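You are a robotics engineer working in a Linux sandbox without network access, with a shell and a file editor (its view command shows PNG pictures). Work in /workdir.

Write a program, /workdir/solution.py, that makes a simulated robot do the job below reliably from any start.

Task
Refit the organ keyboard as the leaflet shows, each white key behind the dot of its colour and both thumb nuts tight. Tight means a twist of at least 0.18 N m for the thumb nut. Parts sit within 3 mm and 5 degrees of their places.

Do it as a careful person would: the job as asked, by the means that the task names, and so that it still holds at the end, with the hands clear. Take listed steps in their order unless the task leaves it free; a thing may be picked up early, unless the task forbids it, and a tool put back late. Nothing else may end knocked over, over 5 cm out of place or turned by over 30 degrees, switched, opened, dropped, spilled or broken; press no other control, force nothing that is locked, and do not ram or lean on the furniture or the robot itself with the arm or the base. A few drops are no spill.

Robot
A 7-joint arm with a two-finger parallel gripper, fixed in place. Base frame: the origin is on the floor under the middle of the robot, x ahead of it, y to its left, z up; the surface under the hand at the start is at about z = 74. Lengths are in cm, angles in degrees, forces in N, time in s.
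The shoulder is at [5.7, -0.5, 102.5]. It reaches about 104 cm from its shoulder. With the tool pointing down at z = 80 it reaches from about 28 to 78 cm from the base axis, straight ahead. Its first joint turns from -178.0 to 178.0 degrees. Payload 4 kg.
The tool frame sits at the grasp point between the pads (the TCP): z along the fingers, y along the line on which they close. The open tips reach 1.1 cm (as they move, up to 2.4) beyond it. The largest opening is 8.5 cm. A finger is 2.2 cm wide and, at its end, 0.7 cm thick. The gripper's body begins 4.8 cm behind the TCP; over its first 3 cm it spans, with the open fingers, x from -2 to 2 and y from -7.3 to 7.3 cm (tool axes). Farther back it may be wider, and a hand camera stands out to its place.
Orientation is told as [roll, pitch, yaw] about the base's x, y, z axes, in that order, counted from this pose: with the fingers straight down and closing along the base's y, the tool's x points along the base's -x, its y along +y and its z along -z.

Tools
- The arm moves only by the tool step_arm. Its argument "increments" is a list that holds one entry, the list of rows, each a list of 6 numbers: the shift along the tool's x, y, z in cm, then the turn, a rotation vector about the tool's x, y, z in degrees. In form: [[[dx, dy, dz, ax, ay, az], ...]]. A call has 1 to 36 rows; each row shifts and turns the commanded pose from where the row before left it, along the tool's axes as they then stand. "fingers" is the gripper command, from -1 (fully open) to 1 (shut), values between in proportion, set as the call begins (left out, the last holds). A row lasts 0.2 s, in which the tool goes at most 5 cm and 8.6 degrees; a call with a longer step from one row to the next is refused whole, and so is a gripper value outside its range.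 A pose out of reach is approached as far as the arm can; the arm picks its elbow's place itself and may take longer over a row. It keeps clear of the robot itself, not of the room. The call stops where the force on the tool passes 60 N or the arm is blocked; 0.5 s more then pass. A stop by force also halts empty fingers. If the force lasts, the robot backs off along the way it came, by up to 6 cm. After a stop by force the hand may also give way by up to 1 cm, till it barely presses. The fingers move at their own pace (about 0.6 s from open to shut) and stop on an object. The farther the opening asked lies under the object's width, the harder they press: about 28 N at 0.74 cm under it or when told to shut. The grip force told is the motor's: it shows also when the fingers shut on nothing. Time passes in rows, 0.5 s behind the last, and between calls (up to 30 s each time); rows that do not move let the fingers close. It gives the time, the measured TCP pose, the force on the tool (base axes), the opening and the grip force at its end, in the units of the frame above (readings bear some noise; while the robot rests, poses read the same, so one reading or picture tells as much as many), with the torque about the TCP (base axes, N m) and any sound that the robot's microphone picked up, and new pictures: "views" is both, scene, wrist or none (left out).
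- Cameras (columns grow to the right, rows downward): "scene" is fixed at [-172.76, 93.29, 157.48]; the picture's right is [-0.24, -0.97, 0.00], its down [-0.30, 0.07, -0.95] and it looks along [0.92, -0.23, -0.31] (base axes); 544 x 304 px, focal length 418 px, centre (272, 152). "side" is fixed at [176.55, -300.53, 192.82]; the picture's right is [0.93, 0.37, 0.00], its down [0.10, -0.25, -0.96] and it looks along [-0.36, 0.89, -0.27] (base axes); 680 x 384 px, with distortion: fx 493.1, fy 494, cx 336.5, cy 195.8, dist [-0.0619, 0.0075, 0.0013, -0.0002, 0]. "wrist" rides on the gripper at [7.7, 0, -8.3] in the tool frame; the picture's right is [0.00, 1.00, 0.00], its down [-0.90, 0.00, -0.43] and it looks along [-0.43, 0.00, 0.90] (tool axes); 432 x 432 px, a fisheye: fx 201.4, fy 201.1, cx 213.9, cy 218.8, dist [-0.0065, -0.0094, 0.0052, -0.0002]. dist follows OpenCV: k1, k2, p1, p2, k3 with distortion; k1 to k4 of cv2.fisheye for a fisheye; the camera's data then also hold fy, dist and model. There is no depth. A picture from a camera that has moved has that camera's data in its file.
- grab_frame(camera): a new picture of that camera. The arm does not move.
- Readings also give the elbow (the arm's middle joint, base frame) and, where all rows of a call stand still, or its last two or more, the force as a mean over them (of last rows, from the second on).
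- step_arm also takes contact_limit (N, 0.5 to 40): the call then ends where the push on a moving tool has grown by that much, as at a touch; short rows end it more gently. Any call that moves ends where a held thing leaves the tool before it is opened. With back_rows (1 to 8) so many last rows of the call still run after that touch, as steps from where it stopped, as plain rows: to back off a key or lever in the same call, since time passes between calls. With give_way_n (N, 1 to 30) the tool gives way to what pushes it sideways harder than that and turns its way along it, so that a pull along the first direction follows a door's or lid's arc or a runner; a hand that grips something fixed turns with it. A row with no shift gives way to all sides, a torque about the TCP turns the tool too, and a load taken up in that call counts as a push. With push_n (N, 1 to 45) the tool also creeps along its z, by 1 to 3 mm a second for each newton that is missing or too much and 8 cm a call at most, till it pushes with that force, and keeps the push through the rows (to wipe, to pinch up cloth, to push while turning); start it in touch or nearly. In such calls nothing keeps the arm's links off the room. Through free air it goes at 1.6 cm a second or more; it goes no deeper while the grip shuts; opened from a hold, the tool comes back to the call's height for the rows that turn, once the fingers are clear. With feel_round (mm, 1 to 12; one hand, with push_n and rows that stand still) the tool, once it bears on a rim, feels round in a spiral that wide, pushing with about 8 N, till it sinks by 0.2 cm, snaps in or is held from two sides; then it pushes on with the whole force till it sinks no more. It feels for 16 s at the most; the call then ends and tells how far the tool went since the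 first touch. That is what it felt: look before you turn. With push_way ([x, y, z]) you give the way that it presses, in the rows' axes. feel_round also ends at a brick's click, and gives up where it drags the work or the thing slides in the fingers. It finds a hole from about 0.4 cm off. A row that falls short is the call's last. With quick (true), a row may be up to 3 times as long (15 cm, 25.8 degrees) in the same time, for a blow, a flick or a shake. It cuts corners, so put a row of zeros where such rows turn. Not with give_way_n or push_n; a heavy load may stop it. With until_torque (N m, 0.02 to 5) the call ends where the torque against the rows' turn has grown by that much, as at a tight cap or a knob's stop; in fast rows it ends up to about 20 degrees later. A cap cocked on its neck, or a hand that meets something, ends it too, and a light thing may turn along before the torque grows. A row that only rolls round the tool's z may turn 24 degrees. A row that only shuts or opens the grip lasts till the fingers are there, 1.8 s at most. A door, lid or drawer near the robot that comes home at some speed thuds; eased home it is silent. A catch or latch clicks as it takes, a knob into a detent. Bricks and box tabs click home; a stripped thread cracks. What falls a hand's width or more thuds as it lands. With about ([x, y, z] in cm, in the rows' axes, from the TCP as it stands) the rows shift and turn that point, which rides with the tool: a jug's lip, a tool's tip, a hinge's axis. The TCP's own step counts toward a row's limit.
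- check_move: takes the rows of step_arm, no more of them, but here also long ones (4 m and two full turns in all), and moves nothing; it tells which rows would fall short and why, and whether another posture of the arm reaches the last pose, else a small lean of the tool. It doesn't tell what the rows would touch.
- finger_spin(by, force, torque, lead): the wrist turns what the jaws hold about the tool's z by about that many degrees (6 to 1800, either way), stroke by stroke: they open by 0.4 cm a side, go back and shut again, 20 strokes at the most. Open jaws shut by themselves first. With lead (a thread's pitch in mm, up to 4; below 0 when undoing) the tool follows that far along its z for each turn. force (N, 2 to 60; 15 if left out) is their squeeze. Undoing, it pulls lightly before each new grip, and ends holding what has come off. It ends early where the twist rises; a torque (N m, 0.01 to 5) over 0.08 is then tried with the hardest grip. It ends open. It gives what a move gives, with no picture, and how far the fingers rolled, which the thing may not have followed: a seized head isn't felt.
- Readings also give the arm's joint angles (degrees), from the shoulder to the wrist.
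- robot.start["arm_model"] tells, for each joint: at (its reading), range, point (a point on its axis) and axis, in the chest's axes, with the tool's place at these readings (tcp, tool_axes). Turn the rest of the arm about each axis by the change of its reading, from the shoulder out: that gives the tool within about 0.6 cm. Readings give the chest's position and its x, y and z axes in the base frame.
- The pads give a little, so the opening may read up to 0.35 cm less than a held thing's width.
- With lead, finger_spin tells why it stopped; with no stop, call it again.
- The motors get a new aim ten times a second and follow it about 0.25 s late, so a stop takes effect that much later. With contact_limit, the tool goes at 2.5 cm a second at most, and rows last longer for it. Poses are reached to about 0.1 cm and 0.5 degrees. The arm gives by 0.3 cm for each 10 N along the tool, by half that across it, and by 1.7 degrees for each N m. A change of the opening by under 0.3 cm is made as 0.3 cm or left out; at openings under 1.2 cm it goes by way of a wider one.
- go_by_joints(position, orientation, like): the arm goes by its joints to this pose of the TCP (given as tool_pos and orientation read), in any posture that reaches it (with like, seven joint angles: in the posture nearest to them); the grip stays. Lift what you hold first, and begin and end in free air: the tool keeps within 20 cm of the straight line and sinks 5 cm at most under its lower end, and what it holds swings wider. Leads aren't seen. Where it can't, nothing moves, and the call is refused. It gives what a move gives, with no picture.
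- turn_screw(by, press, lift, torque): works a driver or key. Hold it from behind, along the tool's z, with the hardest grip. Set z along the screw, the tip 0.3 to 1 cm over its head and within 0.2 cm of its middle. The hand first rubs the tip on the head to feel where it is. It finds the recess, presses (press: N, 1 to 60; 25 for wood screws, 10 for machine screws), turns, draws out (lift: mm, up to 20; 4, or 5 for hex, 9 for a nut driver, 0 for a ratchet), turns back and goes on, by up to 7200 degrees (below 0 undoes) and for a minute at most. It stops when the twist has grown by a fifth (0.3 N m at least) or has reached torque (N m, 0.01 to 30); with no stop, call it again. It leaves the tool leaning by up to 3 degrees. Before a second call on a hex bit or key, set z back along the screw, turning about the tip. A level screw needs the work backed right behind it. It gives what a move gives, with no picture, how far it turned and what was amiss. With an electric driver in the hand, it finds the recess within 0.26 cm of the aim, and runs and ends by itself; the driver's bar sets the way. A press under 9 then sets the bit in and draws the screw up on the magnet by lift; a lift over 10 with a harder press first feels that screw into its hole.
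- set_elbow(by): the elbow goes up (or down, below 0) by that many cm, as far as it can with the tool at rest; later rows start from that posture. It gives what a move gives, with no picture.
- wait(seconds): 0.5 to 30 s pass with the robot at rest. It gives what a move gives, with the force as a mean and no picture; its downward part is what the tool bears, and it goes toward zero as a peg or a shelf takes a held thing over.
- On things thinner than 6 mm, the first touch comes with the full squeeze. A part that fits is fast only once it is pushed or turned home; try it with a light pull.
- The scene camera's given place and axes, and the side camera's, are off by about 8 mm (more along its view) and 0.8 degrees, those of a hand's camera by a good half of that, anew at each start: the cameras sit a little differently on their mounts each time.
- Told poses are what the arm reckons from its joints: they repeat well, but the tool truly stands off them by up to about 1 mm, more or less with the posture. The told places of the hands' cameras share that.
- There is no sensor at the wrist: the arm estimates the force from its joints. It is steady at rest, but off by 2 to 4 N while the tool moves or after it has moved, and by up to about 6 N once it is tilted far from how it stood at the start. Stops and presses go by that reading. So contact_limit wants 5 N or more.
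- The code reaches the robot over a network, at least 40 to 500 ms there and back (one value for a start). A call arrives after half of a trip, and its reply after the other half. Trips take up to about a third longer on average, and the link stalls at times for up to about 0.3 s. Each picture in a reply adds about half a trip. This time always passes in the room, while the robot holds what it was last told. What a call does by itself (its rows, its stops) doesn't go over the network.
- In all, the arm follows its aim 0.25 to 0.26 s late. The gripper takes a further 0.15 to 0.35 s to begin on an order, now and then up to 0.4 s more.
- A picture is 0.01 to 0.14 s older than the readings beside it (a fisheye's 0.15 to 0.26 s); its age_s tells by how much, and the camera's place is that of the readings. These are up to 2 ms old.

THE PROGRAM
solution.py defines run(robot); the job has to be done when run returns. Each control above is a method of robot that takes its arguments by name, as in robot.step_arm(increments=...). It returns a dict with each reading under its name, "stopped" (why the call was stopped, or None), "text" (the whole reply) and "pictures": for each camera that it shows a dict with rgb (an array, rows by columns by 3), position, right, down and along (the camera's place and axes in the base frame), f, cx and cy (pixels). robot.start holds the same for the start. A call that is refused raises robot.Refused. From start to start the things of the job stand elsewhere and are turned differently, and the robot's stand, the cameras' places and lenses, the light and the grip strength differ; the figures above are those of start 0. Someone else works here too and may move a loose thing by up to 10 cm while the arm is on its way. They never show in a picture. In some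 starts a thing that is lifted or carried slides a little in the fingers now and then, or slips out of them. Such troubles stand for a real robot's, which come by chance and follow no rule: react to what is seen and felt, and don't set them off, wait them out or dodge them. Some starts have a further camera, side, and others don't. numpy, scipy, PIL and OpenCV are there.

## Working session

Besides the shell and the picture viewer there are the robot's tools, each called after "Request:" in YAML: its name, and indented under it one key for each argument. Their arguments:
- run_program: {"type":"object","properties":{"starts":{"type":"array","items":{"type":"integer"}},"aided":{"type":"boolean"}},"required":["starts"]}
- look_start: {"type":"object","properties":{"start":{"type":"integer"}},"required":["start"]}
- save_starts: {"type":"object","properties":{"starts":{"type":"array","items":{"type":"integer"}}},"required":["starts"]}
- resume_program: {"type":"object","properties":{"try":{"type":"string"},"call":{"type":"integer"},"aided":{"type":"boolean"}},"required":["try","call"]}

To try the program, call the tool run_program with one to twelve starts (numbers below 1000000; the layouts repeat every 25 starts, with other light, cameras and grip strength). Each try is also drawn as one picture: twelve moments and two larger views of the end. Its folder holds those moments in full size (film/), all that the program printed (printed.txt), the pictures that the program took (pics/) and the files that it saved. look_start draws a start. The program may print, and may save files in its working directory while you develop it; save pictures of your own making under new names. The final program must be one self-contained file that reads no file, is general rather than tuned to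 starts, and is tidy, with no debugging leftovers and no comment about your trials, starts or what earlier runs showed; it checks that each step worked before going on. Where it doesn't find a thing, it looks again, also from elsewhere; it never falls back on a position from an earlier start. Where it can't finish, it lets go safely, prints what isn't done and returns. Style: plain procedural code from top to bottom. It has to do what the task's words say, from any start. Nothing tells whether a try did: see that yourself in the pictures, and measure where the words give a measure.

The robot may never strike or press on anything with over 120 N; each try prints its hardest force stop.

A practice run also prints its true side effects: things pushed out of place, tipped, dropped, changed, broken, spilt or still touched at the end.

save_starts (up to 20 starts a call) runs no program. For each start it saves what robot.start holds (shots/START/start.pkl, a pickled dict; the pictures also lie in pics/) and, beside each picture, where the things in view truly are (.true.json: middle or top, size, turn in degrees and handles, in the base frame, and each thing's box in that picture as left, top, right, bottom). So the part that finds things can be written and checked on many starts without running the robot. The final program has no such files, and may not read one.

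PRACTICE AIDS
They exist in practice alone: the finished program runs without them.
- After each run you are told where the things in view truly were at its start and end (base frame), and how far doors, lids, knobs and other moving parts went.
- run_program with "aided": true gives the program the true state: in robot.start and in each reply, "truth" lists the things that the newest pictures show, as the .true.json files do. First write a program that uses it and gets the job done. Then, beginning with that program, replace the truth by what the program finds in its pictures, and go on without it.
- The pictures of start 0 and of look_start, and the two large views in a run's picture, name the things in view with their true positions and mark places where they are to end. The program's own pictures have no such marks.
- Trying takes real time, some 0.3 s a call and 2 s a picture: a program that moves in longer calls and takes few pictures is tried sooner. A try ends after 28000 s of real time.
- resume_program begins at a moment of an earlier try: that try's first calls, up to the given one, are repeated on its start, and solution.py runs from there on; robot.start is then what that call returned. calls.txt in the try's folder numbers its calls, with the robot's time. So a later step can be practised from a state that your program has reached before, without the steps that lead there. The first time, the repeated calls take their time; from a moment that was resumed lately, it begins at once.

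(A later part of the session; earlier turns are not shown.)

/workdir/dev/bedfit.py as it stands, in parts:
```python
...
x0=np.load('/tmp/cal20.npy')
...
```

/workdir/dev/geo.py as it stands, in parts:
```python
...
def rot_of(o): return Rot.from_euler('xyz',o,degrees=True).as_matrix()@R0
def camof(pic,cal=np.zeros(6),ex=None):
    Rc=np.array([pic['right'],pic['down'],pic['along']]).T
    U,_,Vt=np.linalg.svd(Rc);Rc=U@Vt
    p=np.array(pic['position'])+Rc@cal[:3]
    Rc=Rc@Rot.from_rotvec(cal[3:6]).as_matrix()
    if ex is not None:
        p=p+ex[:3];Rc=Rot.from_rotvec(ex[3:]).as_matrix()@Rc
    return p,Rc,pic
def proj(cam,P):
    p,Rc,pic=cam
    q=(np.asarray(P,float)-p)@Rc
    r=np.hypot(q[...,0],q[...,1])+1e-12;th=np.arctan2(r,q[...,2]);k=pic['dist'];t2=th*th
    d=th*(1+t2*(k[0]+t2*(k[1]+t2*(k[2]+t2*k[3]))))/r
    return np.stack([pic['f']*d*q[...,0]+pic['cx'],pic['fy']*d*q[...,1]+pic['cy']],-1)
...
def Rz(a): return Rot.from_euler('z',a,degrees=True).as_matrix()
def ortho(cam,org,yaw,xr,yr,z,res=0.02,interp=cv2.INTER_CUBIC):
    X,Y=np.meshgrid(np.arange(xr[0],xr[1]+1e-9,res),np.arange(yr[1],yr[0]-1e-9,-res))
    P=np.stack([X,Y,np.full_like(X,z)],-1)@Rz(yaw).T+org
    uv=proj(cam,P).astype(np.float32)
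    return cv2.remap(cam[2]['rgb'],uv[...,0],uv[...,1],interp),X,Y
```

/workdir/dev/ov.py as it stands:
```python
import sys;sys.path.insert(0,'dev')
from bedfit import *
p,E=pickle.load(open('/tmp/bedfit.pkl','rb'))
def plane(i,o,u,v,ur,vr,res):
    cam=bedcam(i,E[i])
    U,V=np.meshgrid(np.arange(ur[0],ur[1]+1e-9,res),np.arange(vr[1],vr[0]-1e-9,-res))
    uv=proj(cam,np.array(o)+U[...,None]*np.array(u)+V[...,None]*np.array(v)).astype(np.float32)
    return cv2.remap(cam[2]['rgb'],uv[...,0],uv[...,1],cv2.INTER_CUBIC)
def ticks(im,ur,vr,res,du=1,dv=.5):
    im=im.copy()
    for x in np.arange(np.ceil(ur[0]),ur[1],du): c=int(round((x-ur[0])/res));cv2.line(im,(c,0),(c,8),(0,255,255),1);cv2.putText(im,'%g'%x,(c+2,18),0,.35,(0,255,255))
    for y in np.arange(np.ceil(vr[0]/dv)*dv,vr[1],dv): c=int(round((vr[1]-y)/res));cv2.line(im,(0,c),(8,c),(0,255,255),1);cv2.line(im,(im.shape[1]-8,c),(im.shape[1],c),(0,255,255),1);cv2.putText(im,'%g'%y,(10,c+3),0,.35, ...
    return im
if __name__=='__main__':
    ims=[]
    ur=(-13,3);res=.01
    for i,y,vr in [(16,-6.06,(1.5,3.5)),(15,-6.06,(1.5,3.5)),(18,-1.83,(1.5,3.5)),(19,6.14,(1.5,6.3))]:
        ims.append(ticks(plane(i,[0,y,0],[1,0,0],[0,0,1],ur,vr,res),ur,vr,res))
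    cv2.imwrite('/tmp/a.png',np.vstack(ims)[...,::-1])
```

View /tmp/a.png

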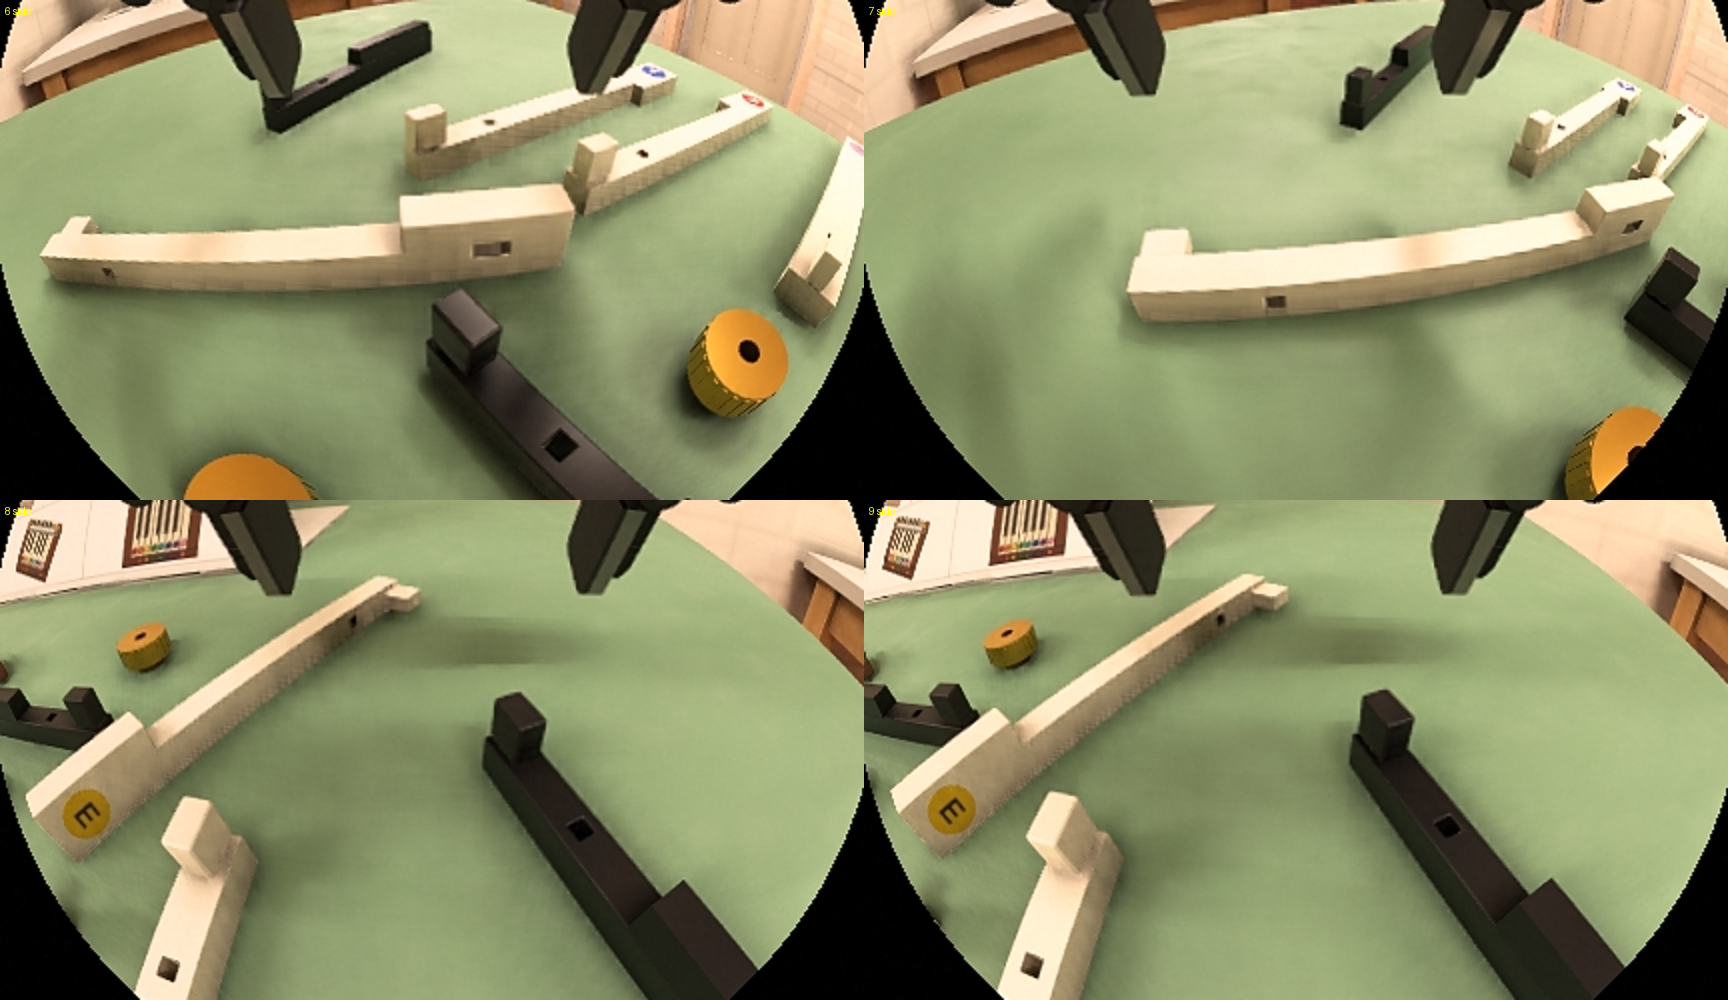

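```bash
cd /workdir
python3 - <<'E'
import json,glob,pickle,numpy as np
for s in range(25):
    T={}
    for f in glob.glob(f'shots/{s}/pics/*.true.json'):
        for t in json.load(open(f))['things']: T[(t['name'],tuple(t['centre']))]=t
    T=list(T.values());bed=[t for t in T if t['name']=='key bed'][0]
    a=np.radians(bed['yaw']);R=np.array([[np.cos(a),-np.sin(a)],[np.sin(a),np.cos(a)]])
    d=lambda p:float(np.hypot(p[0]-6,p[1]))
    az=lambda p:np.degrees(np.arctan2(p[1],p[0]-6))
    studs=[round(d(bed['centre'][:2]+R@[x,6.1])) for x in(-11.2,11.2)]
    f=lambda n:[round(d(t['centre'])) for t in T if n in t['name']]
    rel=lambda n:[round((t['yaw']+90-az(t['centre'])+180)%360-180) for t in T if n in t['name']]
    print(s,'bed',round(d(bed['centre'])),rel('bed'),'studs',studs,'white',min(f('dot')),max(f('dot')),'black',f('black'),rel('black'),'rail',f('rail'),'nut',f('nut'),'az',round(min(az(t['centre']) for t in T)),round(max(az(t['centre']) for t in T)))
E
cat > dev/keyview.py <<'E'
import sys;sys.path.insert(0,'dev')
from geo import *
from ov import ticks
S=pickle.load(open('runs/005_start20/shots.pkl','rb'));x0=np.load('/tmp/cal20.npy')
K=dict(red=(21,[40.2,-25.8],-95),orange=(23,[41.9,23.8],-85),yellow=(28,[37.7,-12.4],-91),green=(33,[41.2,39],-86),teal=(35,[40.7,29.3],-89),blue=(37,[44.1,-30.6],-88),purple=(39,[40,34.3],-89),pink=(41,[37.2,-17.3],-91))
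ims=[]
for n,(i,c,y) in K.items():
    cam=camof(S[i]['pictures']['wrist'],x0[:6])
    im,X,Y=ortho(cam,np.r_[c,74],y+90,(-10,10.5),(-1.6,1.6),1.3,.0125)
    ims.append(ticks(im,(-10,10.5),(-1.6,1.6),.0125))
cv2.imwrite('/tmp/a.png',cv2.resize(np.vstack(ims)[...,::-1],None,fx=.8,fy=.8,interpolation=cv2.INTER_AREA))
E
python3 dev/keyview.py
```

```text
0 bed 61 [-5] studs [69, 67] white 52 65 black [73, 81, 72, 71, 71] [66, 99, 11, -29, -78] rail [45] nut [78] az 12 87
1 bed 58 [-11] studs [67, 63] white 44 57 black [64, 71, 58, 72, 58] [63, 43, 37, -51, -73] rail [39] nut [62] az 1 89
2 bed 49 [-22] studs [59, 52] white 40 60 black [64, 69, 46, 61, 55] [60, 45, 56, -83, -66] rail [32] nut [62] az -41 56
3 bed 54 [-11] studs [63, 59] white 43 62 black [67, 71, 59, 75, 63] [51, 65, 15, -41, -75] rail [33] nut [68] az 11 89
4 bed 53 [-8] studs [61, 58] white 42 58 black [63, 70, 53, 68, 60] [58, 62, 44, -55, -68] rail [35] nut [64] az 0 90
5 bed 52 [-93] studs [63, 41] white 43 61 black [61, 68, 70, 65, 62] [65, 81, 37, -55, -55] rail [33] nut [65] az 4 77
6 bed 54 [1] studs [61, 62] white 47 57 black [63, 71, 70, 64, 68] [55, 49, 56, -41, -63] rail [39] nut [70] az 5 82
7 bed 47 [-4] studs [55, 54] white 44 56 black [65, 70, 53, 65, 60] [65, 63, 31, -38, -72] rail [32] nut [62] az 0 93
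8 bed 52 [-8] studs [61, 58] white 44 67 black [70, 67, 63, 72, 60] [74, 49, 77, -62, -69] rail [32] nut [61] az 10 90
9 bed 46 [10] studs [51, 54] white 36 52 black [52, 58, 58, 46, 59] [88, 72, 44, -33, -60] rail [27] nut [61] az -51 51
10 bed 57 [2] studs [64, 65] white 50 61 black [68, 73, 62, 76, 65] [62, 51, 66, -39, -77] rail [37] nut [68] az 5 84
11 bed 53 [7] studs [59, 61] white 44 55 black [67, 72, 69, 55, 59] [71, 89, 42, -68, -69] rail [35] nut [64] az -42 51
12 bed 57 [85] studs [47, 69] white 46 63 black [65, 75, 73, 70, 67] [79, 82, 44, -28, -71] rail [35] nut [74] az 2 78
13 bed 52 [13] studs [57, 62] white 43 62 black [61, 71, 71, 69, 62] [75, 86, 4, 166, -68] rail [34] nut [73] az 5 83
14 bed 53 [-4] studs [61, 60] white 46 64 black [76, 72, 68, 62, 66] [56, 51, 59, -50, -80] rail [36] nut [71] az 9 90
15 bed 41 [10] studs [47, 50] white 37 54 black [54, 59, 58, 48, 57] [68, 105, 58, -70, -77] rail [25] nut [63] az -52 50
16 bed 48 [88] studs [37, 59] white 38 52 black [58, 64, 60, 61, 53] [65, 42, 33, -67, -63] rail [27] nut [63] az -47 44
17 bed 46 [-12] studs [55, 51] white 34 54 black [63, 67, 53, 69, 52] [40, 59, 63, -44, -64] rail [29] nut [56] az -40 52
18 bed 57 [4] studs [63, 65] white 47 63 black [72, 69, 61, 72, 71] [79, 71, 34, -10, -67] rail [34] nut [81] az 1 81
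19 bed 60 [91] studs [49, 71] white 46 65 black [71, 77, 61, 75, 63] [57, 72, 47, -30, -86] rail [37] nut [70] az 10 90
20 bed 45 [-17] studs [55, 49] white 34 53 black [58, 69, 60, 66, 52] [61, 70, 69, -44, -66] rail [25] nut [48] az -41 48
21 bed 47 [0] studs [54, 54] white 42 59 black [61, 70, 65, 55, 58] [63, 38, 40, -41, -73] rail [31] nut [62] az -35 52
22 bed 49 [13] studs [53, 58] white 38 53 black [54, 63, 50, 63, 60] [59, 37, 58, -28, -62] rail [30] nut [65] az -53 41
23 bed 50 [-93] studs [61, 39] white 43 60 black [62, 66, 64, 63, 63] [72, 70, 62, -13, -63] rail [33] nut [63] az 3 83
24 bed 59 [11] studs [64, 68] white 55 65 black [69, 74, 76, 67, 72] [63, 64, 12, -44, -57] rail [48] nut [74] az 8 82
```

View /tmp/a.png

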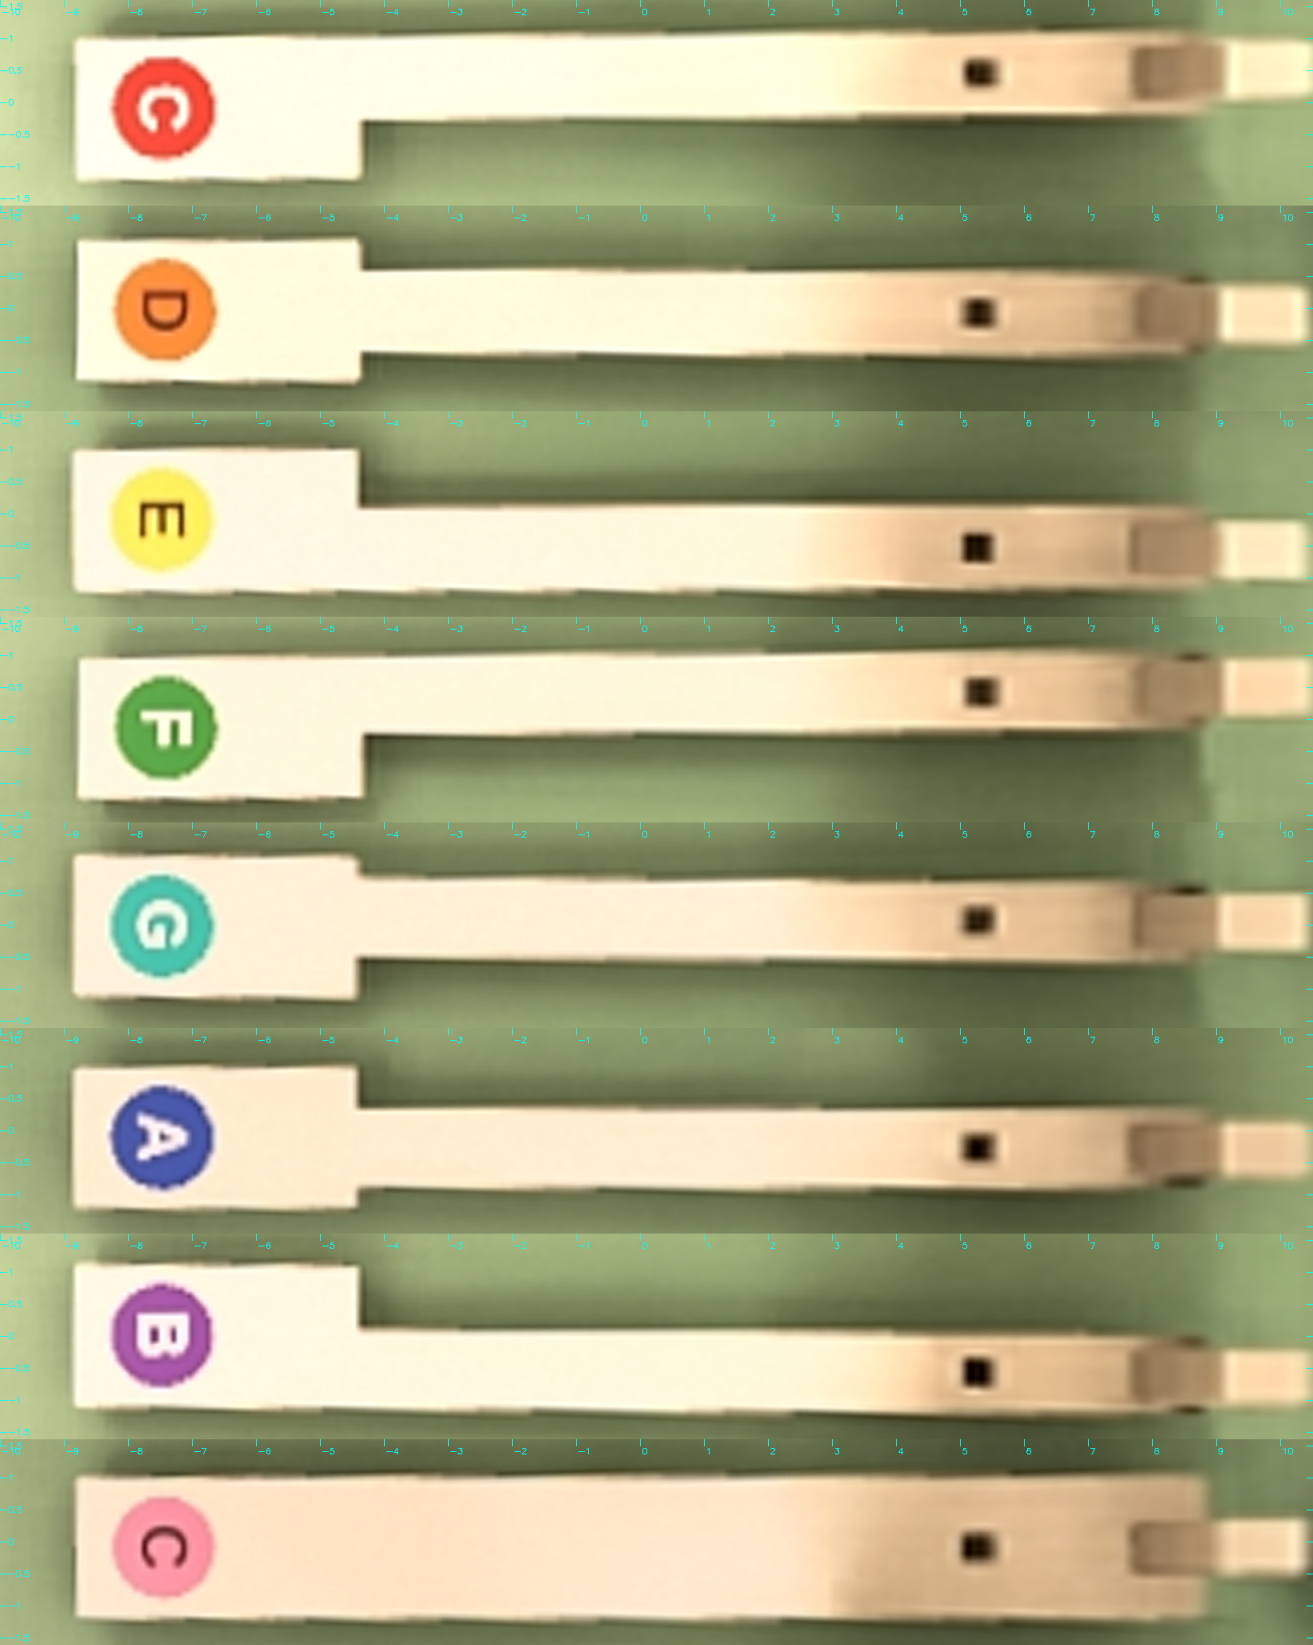

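```bash
cd /workdir
cat > dev/keyview2.py <<'E'
import sys;sys.path.insert(0,'dev')
from geo import *
from ov import ticks
x0=np.load('/tmp/cal20.npy')
L=lambda r:pickle.load(open(f'runs/{r}_start20/shots.pkl','rb'))
S5,S6,S7=L('005'),L('006'),L('007')
def plane(s,o,u,v,ur,vr,res=.0125):
    cam=camof(s['pictures']['wrist'],x0[:6])
    U,V=np.meshgrid(np.arange(ur[0],ur[1]+1e-9,res),np.arange(vr[1],vr[0]-1e-9,-res))
    uv=proj(cam,np.array(o)+U[...,None]*np.array(u)+V[...,None]*np.array(v)).astype(np.float32)
    im=cv2.remap(cam[2]['rgb'],uv[...,0],uv[...,1],cv2.INTER_CUBIC)
    return ticks((255*(im/255.)**.55).astype(np.uint8),ur,vr,res)
ims=[]
ey=Rz(-175)[:,1];ex=Rz(-175)[:,0];c=np.array([55.1,-17.1,73.9])
ims.append(plane(S5[20],c+.55*ex,ey,[0,0,1],(-8,8),(-.5,3)))
ims.append(plane(S7[6],c+[0,0,1.2],ey,-ex,(-8,8),(-1.5,1.5)))
ims.append(plane(S6[28],c+[0,0,2.5],ey,-ex,(-8,8),(-1.5,1.5)))
ims.append(plane(S6[33],[54.2,-17.2,73.9+1.1],Rz(3)[:,1],-Rz(3)[:,0],(-8,8),(-1.8,1.8)))
ims.append(plane(S6[39],[30.8,10.2,73.9+1],Rz(-81)[:,0],Rz(-81)[:,1],(-3,13),(-1.3,1.3)))
a=plane(S6[33],[50.6,-18.4,73.9+1.5],[1,0,0],[0,1,0],(-2,2),(-2,2))
s=S6[13+1];R=rot_of(s['orientation']);p=np.array(s['tool_pos'])
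b=plane(s,p+R[:,0]*1.1,R[:,1],-R[:,2],(-6,6),(-3,1))
ims.append(np.hstack([a,b])[:,:ims[0].shape[1]])
cv2.imwrite('/tmp/a.png',np.vstack(ims)[...,::-1])
E
python3 dev/keyview2.py
```

```text
(no output)
```

View /tmp/a.png

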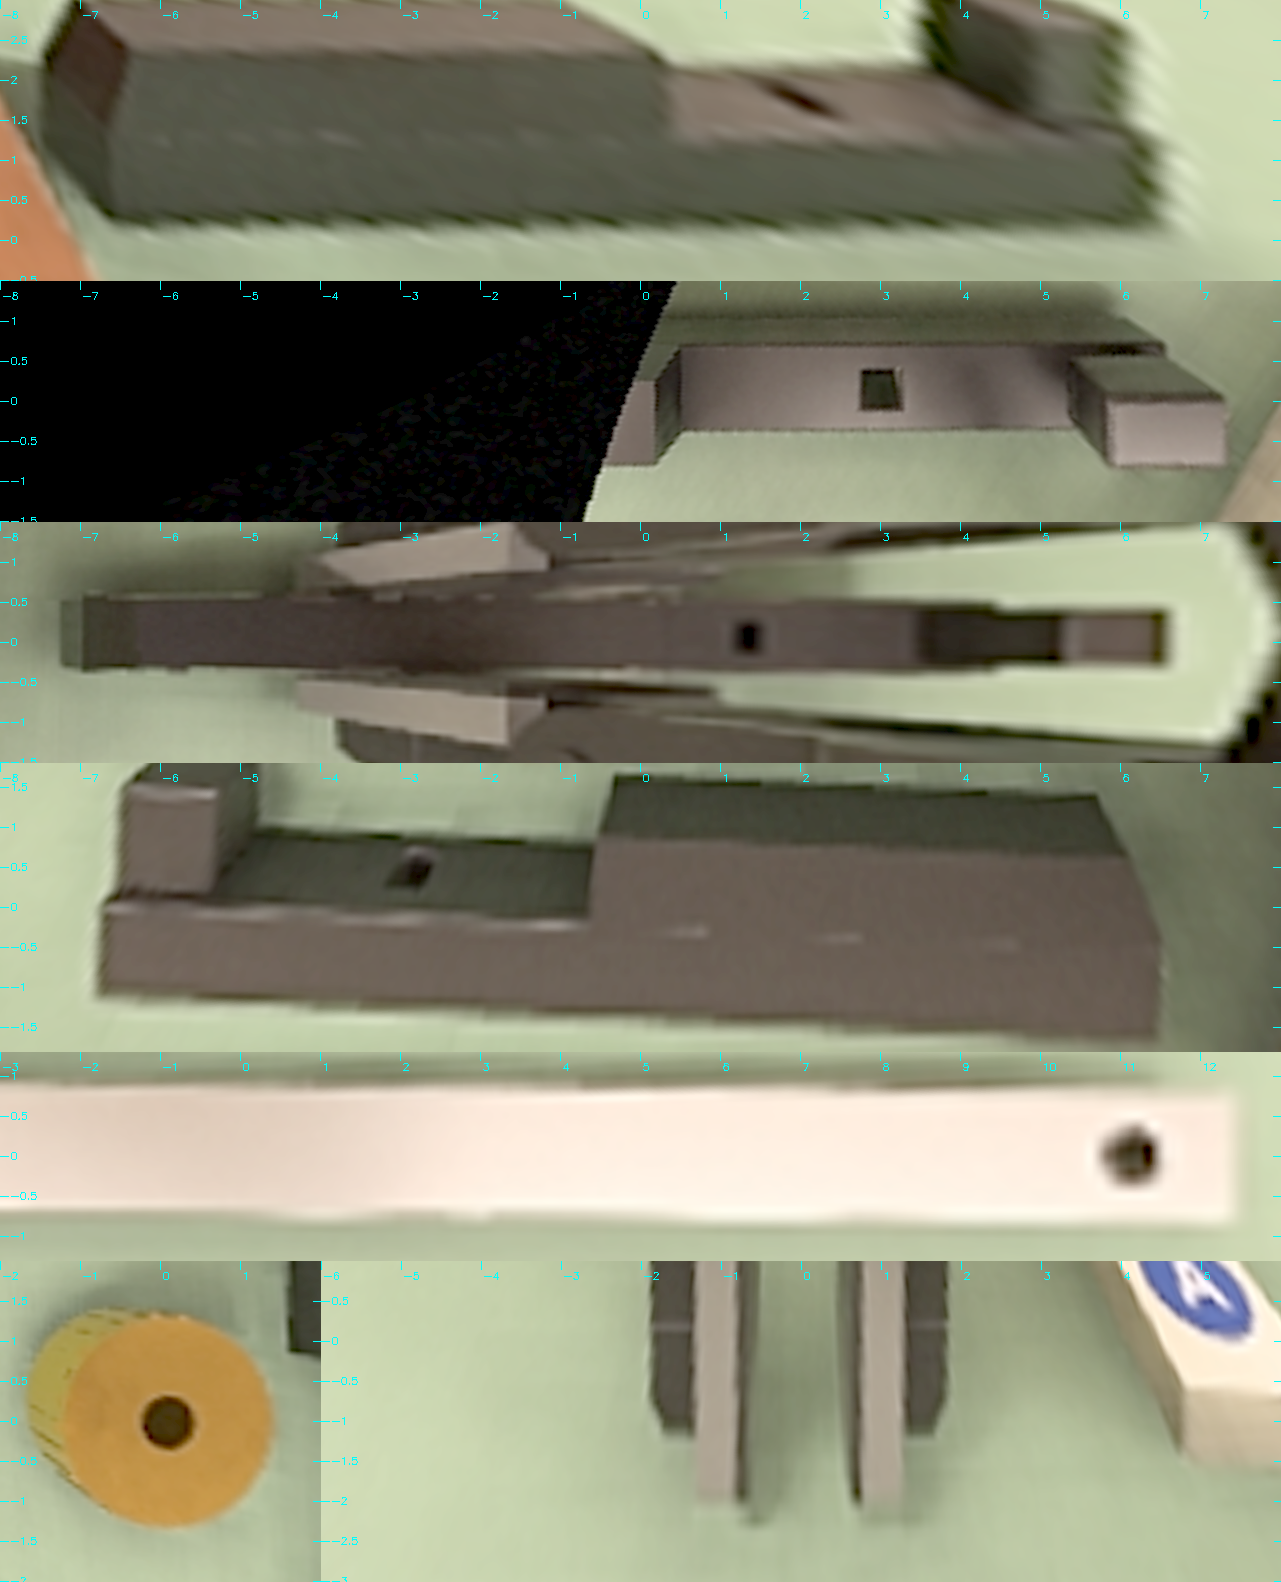

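```bash
cd /workdir
mkdir -p src; cat > src/a_shapes.py <<'E'
"""Refit the organ keyboard: white keys from left to right, black keys, rail, thumb nuts.

Every pose is found by fitting a part's drawn edges to the hand camera's picture.
Lengths are in cm. Poses are 4 x 4 matrices. A part's own frame lies in the middle
of its underside, with y along it (towards a key's tail) and z up.
"""
import cv2
import numpy as np
from scipy.optimize import least_squares
from scipy.spatial.transform import Rotation

# ---------------------------------------------------------------- dimensions

TABLE_Z = 74.0                           # nominal; measured again by touch
TIP = 2.4                                # fingertips beyond the TCP, jaws nearly shut
ARM_AXIS = np.array([6.0, 0.0])          # the first joint's axis
TOOL_DOWN = np.diag([-1.0, 1.0, -1.0])

PITCH = 2.35                             # from one white key to the next
SLOTS = ([-9.4 + 1.41 * (i + 0.5) for i in range(5)]
         + [-2.35 + 9.4 / 7 * (i + 0.5) for i in range(7)] + [3.5 * PITCH])   # x of the rear pins
WHITE_SLOTS = [0, 2, 4, 5, 7, 9, 11, 12]
BLACK_SLOTS = [1, 3, 6, 8, 10]
SHANKS = [1.31] * 3 + [1.243] * 4 + [2.25]
COLOURS = ["red", "orange", "yellow", "green", "teal", "blue", "purple", "pink"]
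DOT_RGB = np.array([[235, 45, 40], [255, 135, 45], [255, 230, 60], [75, 150, 60],
                    [65, 190, 170], [70, 85, 180], [150, 80, 160], [255, 155, 175]], float)
PIN_Y = 6.15                             # the row of rear pins and studs
STUD_X = 11.17
DOT_Y, DOT_Z = -9.35, 1.25
FELT_Z, CHEEK_Z, STUD_Z = 2.3, 3.6, 6.0
KEY_HEIGHT, BLACK_HEIGHT, RAIL_HEIGHT, NUT_HEIGHT = 1.2, 2.5, 1.0, 1.5
WHITE_HOLE_Y, BLACK_HOLE_Y = 5.35, 3.0

# ---------------------------------------------------------------- poses


def frame(x=0.0, y=0.0, z=0.0, yaw=0.0):
    pose = np.eye(4)
    pose[:3, :3] = Rotation.from_euler("z", yaw, degrees=True).as_matrix()
    pose[:3, 3] = x, y, z
    return pose


def twist(six):
    """The pose made of a shift (cm) and a rotation vector (degrees)."""
    pose = np.eye(4)
    pose[:3, :3] = Rotation.from_rotvec(np.asarray(six[3:6], float), degrees=True).as_matrix()
    pose[:3, 3] = six[:3]
    return pose


def untwist(pose):
    return np.r_[pose[:3, 3], Rotation.from_matrix(pose[:3, :3]).as_rotvec(degrees=True)]


def inverse(pose):
    back = np.eye(4)
    back[:3, :3] = pose[:3, :3].T
    back[:3, 3] = -pose[:3, :3].T @ pose[:3, 3]
    return back


def apply(pose, points):
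    return np.asarray(points, float) @ pose[:3, :3].T + pose[:3, 3]


def unit(v):
    return v / (np.linalg.norm(v, axis=-1, keepdims=True) + 1e-12)


def wrap(angle):
    return (angle + 180.0) % 360.0 - 180.0


def yaw_of(pose):
    return np.degrees(np.arctan2(-pose[0, 1], pose[1, 1]))


def raised(pose, dz):
    return frame(z=dz) @ pose


# ---------------------------------------------------------------- shapes
# A shape is a list of convex solids, which hide what lies behind them, and a
# table of edge points: place, direction, outward normal, the normals of the two
# faces that meet there, and the sign of the colour step from outside to inside.

LIGHTER, DARKER, ANY_STEP = (1, 1, 1), (-1, -1, -1), (0, 0, 0)
REDDER, LESS_GREEN = (1, -1, -0.3), (1, -0.8, 0.6)


def rectangle(x0, x1, y0, y1, z):
    return np.array([[x0, y0, z], [x1, y0, z], [x1, y1, z], [x0, y1, z]], float)


def circle(x, y, z, radius, n=16):
    angle = (np.arange(n) + 0.5) * 2 * np.pi / n
    return np.stack([x + radius * np.cos(angle), y + radius * np.sin(angle), np.full(n, z)], 1)


def solid(bottom, top):
    """A convex solid between two counter-clockwise polygons; its planes are sides, bottom, top."""
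    normals = unit(np.cross(np.roll(bottom, -1, 0) - bottom, top - bottom))
    normals = np.vstack([normals, [0, 0, -1], [0, 0, 1]])
    offsets = (normals * np.vstack([bottom, bottom[0], top[0]])).sum(1)
    return {"bottom": bottom, "top": top, "normals": normals, "offsets": offsets}


def box(x0, x1, y0, y1, z0, z1):
    x0, x1 = sorted((x0, x1))
    y0, y1 = sorted((y0, y1))
    return solid(rectangle(x0, x1, y0, y1, z0), rectangle(x0, x1, y0, y1, z1))


def edge(a, b, outward, face_a, face_b, step, weight, gap=0.45):
    length = np.linalg.norm(b - a)
    inset = min(0.15, length / 3)
    n = max(1, int(length / gap))
    along = inset + (np.arange(n) + 0.5) / n * (length - 2 * inset)
    rest = np.r_[unit(b - a), outward, face_a, face_b, step, weight]
    return np.hstack([a + along[:, None] * unit(b - a), np.tile(rest, (n, 1))])


def marks(polygon, step, weight=1.0, sides=None, gap=0.45):
    """The rim of a level patch, which shows whenever the patch is seen from above."""
    rows = []
    for i in range(len(polygon)) if sides is None else sides:
        a, b = polygon[i], polygon[(i + 1) % len(polygon)]
        rows.append(edge(a, b, unit(np.cross(b - a, [0, 0, 1])), [0, 0, 1], [0, 0, 0], step, weight, gap))
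    return np.vstack(rows)


def disc(x, y, z, radius, step, weight=1.0, n=16):
    return marks(circle(x, y, z, radius / np.cos(np.pi / n), n), step, weight, gap=9)


def outline(solids, step, weight=1.0):
    """The edges of solids, which show where they stand against the background."""
    rows = []
    for s in solids:
        n, faces = len(s["top"]), s["normals"]
        for i in range(n):
            j = (i + 1) % n
            for a, b, other in ((s["bottom"][i], s["bottom"][j], faces[n]), (s["top"][i], s["top"][j], faces[n + 1]),
                                (s["bottom"][j], s["top"][j], faces[j])):
                rows.append(edge(a, b, unit(faces[i] + other), faces[i], other, step, weight))
    return np.vstack(rows)


def shape(solids, *edges):
    return {"solids": solids, "edges": np.vstack(edges) if edges else np.zeros((0, 19))}


def shank_x(i):
    """How far white key i's shank lies to the right of its head."""
    return SLOTS[WHITE_SLOTS[i]] - (i - 3.5) * PITCH


def white_shape(i):
    x, head = shank_x(i), PITCH / 2 - 0.05
    left, right = x - SHANKS[i] / 2, x + SHANKS[i] / 2
    corners = [(-head, -8.95), (head, -8.95), (head, -4.45), (right, -4.45), (right, 8.95),
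               (left, 8.95), (left, -4.45), (-head, -4.45)]
    top = np.array([[cx, cy, KEY_HEIGHT] for cx, cy in corners])
    sides = [k for k in range(8) if np.linalg.norm(top[k] - top[(k + 1) % 8]) > 0.25]
    solids = [box(-head, head, -8.95, -4.45, 0, KEY_HEIGHT), box(left, right, -4.45, 8.95, 0, KEY_HEIGHT),
              box(x - 0.4, x + 0.4, 7.75, 8.95, KEY_HEIGHT, 2.5)]
    hole = rectangle(x - 0.24, x + 0.24, WHITE_HOLE_Y - 0.24, WHITE_HOLE_Y + 0.24, KEY_HEIGHT)
    return shape(solids, marks(top, LIGHTER, sides=sides), marks(solids[2]["top"], LIGHTER, gap=0.3),
                 marks(hole, DARKER, 1.5, gap=0.2), disc(0, -7.55, KEY_HEIGHT + 0.03, 0.8, DARKER, 1.3, 24))


def black_shape():
    solids = [box(-0.56, 0.56, -6.6, 6.6, 0, KEY_HEIGHT),
              solid(rectangle(-0.56, 0.56, -6.6, 0.45, KEY_HEIGHT), rectangle(-0.45, 0.45, -6.2, 0.45, BLACK_HEIGHT)),
              box(-0.4, 0.4, 5.4, 6.6, KEY_HEIGHT, 2.5)]
    return shape(solids, outline(solids, DARKER))


def rail_shape():
    bar = box(-0.8, 0.8, -12.4, 12.4, 0, RAIL_HEIGHT)
    holes = [disc(0, y, RAIL_HEIGHT, 0.35, DARKER, 1.5, 12) for y in (-STUD_X, STUD_X)]
    return shape([bar], marks(bar["top"], LESS_GREEN), *holes)


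def nut_shape():
    body = solid(circle(0, 0, 0, 1.3), circle(0, 0, NUT_HEIGHT, 1.3))
    return shape([body], disc(0, 0, NUT_HEIGHT, 1.3, (1, 0, -1), 1.0, 32), disc(0, 0, NUT_HEIGHT, 0.33, DARKER, 1.0, 12))


def bed_shape():
    base = box(-12.6, 12.6, -10.35, 10.35, 0, 1.2)
    cheeks = [box(s * 9.65, s * 12.6, -8.15, 10.35, 1.2, CHEEK_Z) for s in (-1, 1)]
    felts = [box(-9.65, 9.65, y - 0.9, y + 0.9, 1.2, FELT_Z) for y in (-6.05, -1.85, PIN_Y)]
    studs = [solid(circle(s * STUD_X, PIN_Y, CHEEK_Z, 0.3, 8), circle(s * STUD_X, PIN_Y, STUD_Z, 0.3, 8)) for s in (-1, 1)]
    dots = [disc((i - 3.5) * PITCH, DOT_Y, DOT_Z, 0.6, ANY_STEP, 1.5) for i in range(8)]
    return shape([base] + cheeks + felts + studs, outline([base] + cheeks, (1, -1, 0), 0.5),
                 *[marks(f["top"], REDDER, 0.7, sides=(0, 2), gap=0.8) for f in felts], *dots)


def hand_shape(opening):
    """What the gripper hides, in the tool frame, with a margin."""
    tip = TIP + 0.25 - 1.2 * (opening / 8.5) ** 3
    solids = [box(-3.6, 3.6, -7.5, 7.5, -12, -6.5)]
    for s in (-1, 1):
        solids.append(box(-1.3, 1.3, s * (opening / 2 - 0.12), s * (opening / 2 + 1.6), tip - 5, tip))
        solids.append(box(-2.0, 2.0, s * (opening / 4 + 0.3), s * (opening / 2 + 4.2), -7, tip - 3.6))
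    return shape(solids)


WHITES = [white_shape(i) for i in range(8)]
BLACK, RAIL, NUT, BED = black_shape(), rail_shape(), nut_shape(), bed_shape()

E
cat > src/b_vision.py <<'E'
# ---------------------------------------------------------------- the hand camera
# A view holds a picture, the camera's pose and what the gripper hides in it.

MOUNT = twist([7.705, 0, -8.288, 0, -25.58, 0]) @ frame(yaw=90)     # the camera's told place on the tool


def make_view(picture, opening, correction):
    told = np.eye(4)
    axes = np.array([picture["right"], picture["down"], picture["along"]], float).T
    told[:3, :3] = Rotation.from_matrix(axes).as_matrix()
    told[:3, 3] = picture["position"]
    return {"rgb": picture["rgb"].astype(np.float32), "told": told, "camera": told @ correction,
            "tool": told @ inverse(MOUNT), "hand": hand_shape(opening), "dist": np.array(picture["dist"], float),
            "focal": np.array([picture["f"], picture["fy"]]), "centre": np.array([picture["cx"], picture["cy"]])}


def lens(view, points):
    """Pixels of points given in the camera's frame."""
    radius = np.hypot(points[..., 0], points[..., 1]) + 1e-12
    angle = np.arctan2(radius, points[..., 2])
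    bent = angle * np.polyval(np.r_[view["dist"][::-1], 1.0], angle ** 2)
    return points[..., :2] * (bent / radius)[..., None] * view["focal"] + view["centre"]


def project(view, points):
    return lens(view, apply(inverse(view["camera"]), points))


def in_picture(view, pixels, margin=6):
    height, width = view["rgb"].shape[:2]
    return ((np.linalg.norm(pixels - view["centre"], axis=-1) < 0.51 * width - margin)
            & (pixels.min(-1) > margin) & (pixels[..., 0] < width - margin) & (pixels[..., 1] < height - margin))


def colours_at(view, pixels):
    pixels = np.asarray(pixels, np.float32)
    flat = pixels.reshape(-1, pixels.shape[-2], 2)
    found = cv2.remap(view["rgb"], flat, None, cv2.INTER_LINEAR, borderMode=cv2.BORDER_REPLICATE)
    return found.reshape(pixels.shape[:-1] + (3,))


def blocked(form, pose, eye, points, reach=1.0):
    """Which sight lines from the eye pass through a shape, up to `reach` times the way to the points."""
    back = inverse(pose)
    eye = apply(back, eye)
    rays = apply(back, points) - eye
    hit = np.zeros(rays.shape[:-1], bool)
    for s in form["solids"]:
        rate = rays @ s["normals"].T
        with np.errstate(divide="ignore", invalid="ignore"):
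            crossing = (s["offsets"] - s["normals"] @ eye) / rate
        enter = np.where(rate < 0, crossing, 0).max(-1)
        leave = np.where(rate >= 0, crossing, reach).min(-1)
        hit |= enter < np.minimum(leave, reach)
    return hit


def visible_edges(view, form, pose, others=()):
    """The shape's edge points that the view can show, and their outward directions across the sight line."""
    edges, eye = form["edges"], view["camera"][:3, 3]
    sight = apply(inverse(pose), eye) - edges[:, :3]
    facing_a, facing_b = (sight * edges[:, 9:12]).sum(1) > 0, (sight * edges[:, 12:15]).sum(1) > 0
    edges, sight = edges[facing_a != facing_b], sight[facing_a != facing_b]
    across = unit(np.cross(edges[:, 3:6], sight))
    across *= np.sign((across * edges[:, 6:9]).sum(1))[:, None]
    pixel = np.linalg.norm(sight, axis=1, keepdims=True) / view["focal"][0]
    points, outside = apply(pose, edges[:, :3]), apply(pose, edges[:, :3] + 2 * pixel * across)
    inside = apply(pose, edges[:, :3] - 2 * pixel * across)
    shown = in_picture(view, project(view, points)) & ~blocked(form, pose, eye, points, 0.993)
    shown &= ~(edges[:, 12:15].any(1) & blocked(form, pose, eye, outside, 9.0))
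    shown &= ~blocked(view["hand"], view["tool"], eye, points, 0.99)
    for other, place in others:
        shown &= ~blocked(other, place, eye, outside, 0.99) & ~blocked(other, place, eye, inside, 0.99)
    return edges[shown], across[shown]


def find_edges(view, pose, edges, across, radius):
    """Search the picture across each edge point, within `radius` pixels, for a colour step of the right sign."""
    pixels = project(view, apply(pose, edges[:, :3]))
    along = unit(project(view, apply(pose, edges[:, :3] + 0.01 * edges[:, 3:6])) - pixels)
    normal = along[:, ::-1] * [-1, 1]
    normal *= np.sign((normal * (project(view, apply(pose, edges[:, :3] + 0.01 * across)) - pixels)).sum(1))[:, None]
    offsets = np.arange(-round(3 * radius) - 8, round(3 * radius) + 9) / 3.0
    line = pixels[:, None] + offsets[None, :, None] * normal[:, None]
    profile = sum(colours_at(view, line + shift * along[:, None]) for shift in (-0.7, 0, 0.7)) / 3
    steps, offsets = profile[:, :-4] - profile[:, 4:], offsets[2:-2]
    size = np.linalg.norm(steps, axis=2) * ((steps * edges[:, None, 15:18]).sum(2) >= 0)
    peak = (size >= np.roll(size, 1, 1)) & (size >= np.roll(size, -1, 1)) & (abs(offsets) <= radius)
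    rank = peak * np.sqrt(size) * np.exp(-0.5 * (offsets / radius) ** 2)
    best = rank.argmax(1)
    strength = size[np.arange(len(best)), best] * rank.any(1)
    mass = np.clip(size - 0.55 * strength[:, None], 0, None) * (abs(offsets - offsets[best][:, None]) < 1.8)
    found = (mass * offsets).sum(1) / (mass.sum(1) + 1e-9)
    weight = edges[:, 18] * np.clip((strength - 8) / 14, 0, 1)
    return pixels + found[:, None] * normal, normal, weight


def fit(view, form, start, spread, others=(), radii=(4, 3, 2, 1.5, 1.5)):
    """The pose near `start` at which the shape's edges lie on the picture's.

    `spread` tells how far it may differ from `start`: three shifts and three turns in the
    shape's own axes. Returns the pose and the share of its visible edges that were found.
    """
    spread, change, share = np.asarray(spread, float), np.zeros(6), 0.0
    to_camera = inverse(view["camera"]) @ start
    for radius in radii:
        pose = start @ twist(change)
        edges, across = visible_edges(view, form, pose, others)
        if len(edges) < 12:
            return start, 0.0
        target, normal, weight = find_edges(view, pose, edges, across, radius)

        def misses(six):
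            return ((lens(view, apply(to_camera @ twist(six), edges[:, :3])) - target) * normal).sum(1)

        slopes = np.stack([(misses(change + 1e-3 * e) - misses(change)) / 1e-3 for e in np.eye(6)], 1)
        for scale in (0.6 * radius, 0.4 * radius, 0.3 * radius, 0.3 * radius):
            miss = misses(change)
            trust = (weight / 0.5) ** 2 / (1 + (miss / scale) ** 2)
            change -= np.linalg.solve(slopes.T @ (trust[:, None] * slopes) + np.diag(spread ** -2),
                                      slopes.T @ (trust * miss) + change / spread ** 2)
        share = float(np.mean((abs(misses(change)) < 0.8) & (weight > 0.2)))
    return start @ twist(change), share

E
cat > dev/t1.py <<'E'
import pickle,sys
exec(open('src/a_shapes.py').read()+open('src/b_vision.py').read())
np.set_printoptions(suppress=True,precision=3,linewidth=170)
def draw(view,items,sc=3,crop=None,hand=True):
    im=cv2.resize(view['rgb'].astype(np.uint8),None,fx=sc,fy=sc,interpolation=cv2.INTER_CUBIC)
    for form,pose,others in items:
        e,a=visible_edges(view,form,pose,others)
        if not len(e): continue
        t,n,w=find_edges(view,pose,e,a,1.5);px=project(view,apply(pose,e[:,:3]))
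        for p,q,ww,nn in zip(px,t,w,n):
            ok=ww>.2 and abs((p-q)@nn)<.8
            cv2.circle(im,tuple(np.round((p+.5)*sc-.5).astype(int).tolist()),1,(0,0,255) if ok else (255,0,255),-1)
    if hand:
        g=np.stack(np.meshgrid(np.linspace(-1.6,1.6,300),np.linspace(-1.6,1.9,300)),-1);P=apply(view['camera'],np.concatenate([g,np.ones((300,300,1))],-1)*40)
        b=blocked(view['hand'],view['tool'],view['camera'][:3,3],P).astype(np.uint8);b=b-cv2.erode(b,np.ones((3,3)))
        for p in project(view,P[b>0]): cv2.circle(im,tuple(np.round((p+.5)*sc-.5).astype(int).tolist()),0,(255,255,0),-1)
    im=im[::-1,::-1]
    if crop: im=im[crop[1]*sc:crop[3]*sc,crop[0]*sc:crop[2]*sc]
    return np.ascontiguousarray(im)
if __name__=='__main__':
    print(MOUNT)
    x0=np.load('/tmp/cal20.npy');cor=twist(np.r_[x0[:3],np.degrees(x0[3:6])])
    L=lambda r:pickle.load(open(f'runs/{r}_start20/shots.pkl','rb'))
    S5,S6=L('005'),L('006')
    V=lambda s:make_view(s['pictures']['wrist'],s.get('grip_width',8.5),cor)
    ims=[]
    import time;t=time.time()
    v=V(S5[2]);p,sh=fit(v,BED,frame(50.5,5.3,74,-100),[1,1,.3,.3,.3,3]);print(untwist(p),sh,time.time()-t);ims.append(draw(v,[(BED,p,())],2))
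    v=V(S6[21]);p,sh=fit(v,WHITES[1],frame(42,23.8,79.2,-85.2),[1,1,.3,3,1,3]);print(untwist(p),sh);ims.append(draw(v,[(WHITES[1],p,())],2))
    v=V(S6[29]);p,sh=fit(v,BLACK,frame(55.17,-17.05,79.2,-175.3),[.3,1,.3,3,1,1]);print(untwist(p),sh);ims.append(draw(v,[(BLACK,p,())],2))
    v=V(S6[19]);p,sh=fit(v,WHITES[1],frame(42,23.8,74,-85.2),[1,1,.3,.3,.3,3]);print(untwist(p),sh);ims.append(draw(v,[(WHITES[1],p,())],2))
    cv2.imwrite('/tmp/a.png',np.vstack([np.hstack(ims[:2]),np.hstack(ims[2:])])[...,::-1])
E
python3 dev/t1.py
```

```text
[[ 0.    -0.902 -0.432  7.705]
 [ 1.     0.     0.     0.   ]
 [ 0.    -0.432  0.902 -8.288]
 [ 0.     0.     0.     1.   ]]
[  50.631    5.294   74.112   -0.37     0.463 -100.237] 0.8039702233250621 0.03790426254272461
[ 41.987  23.764  79.095   0.071  -0.01  -85.271] 0.9711538461538461
[  55.294  -17.288   78.725   -0.933   -1.714 -175.292] 0.9253731343283582
[ 42.     23.778  73.964  -0.018  -0.057 -85.222] 1.0
```

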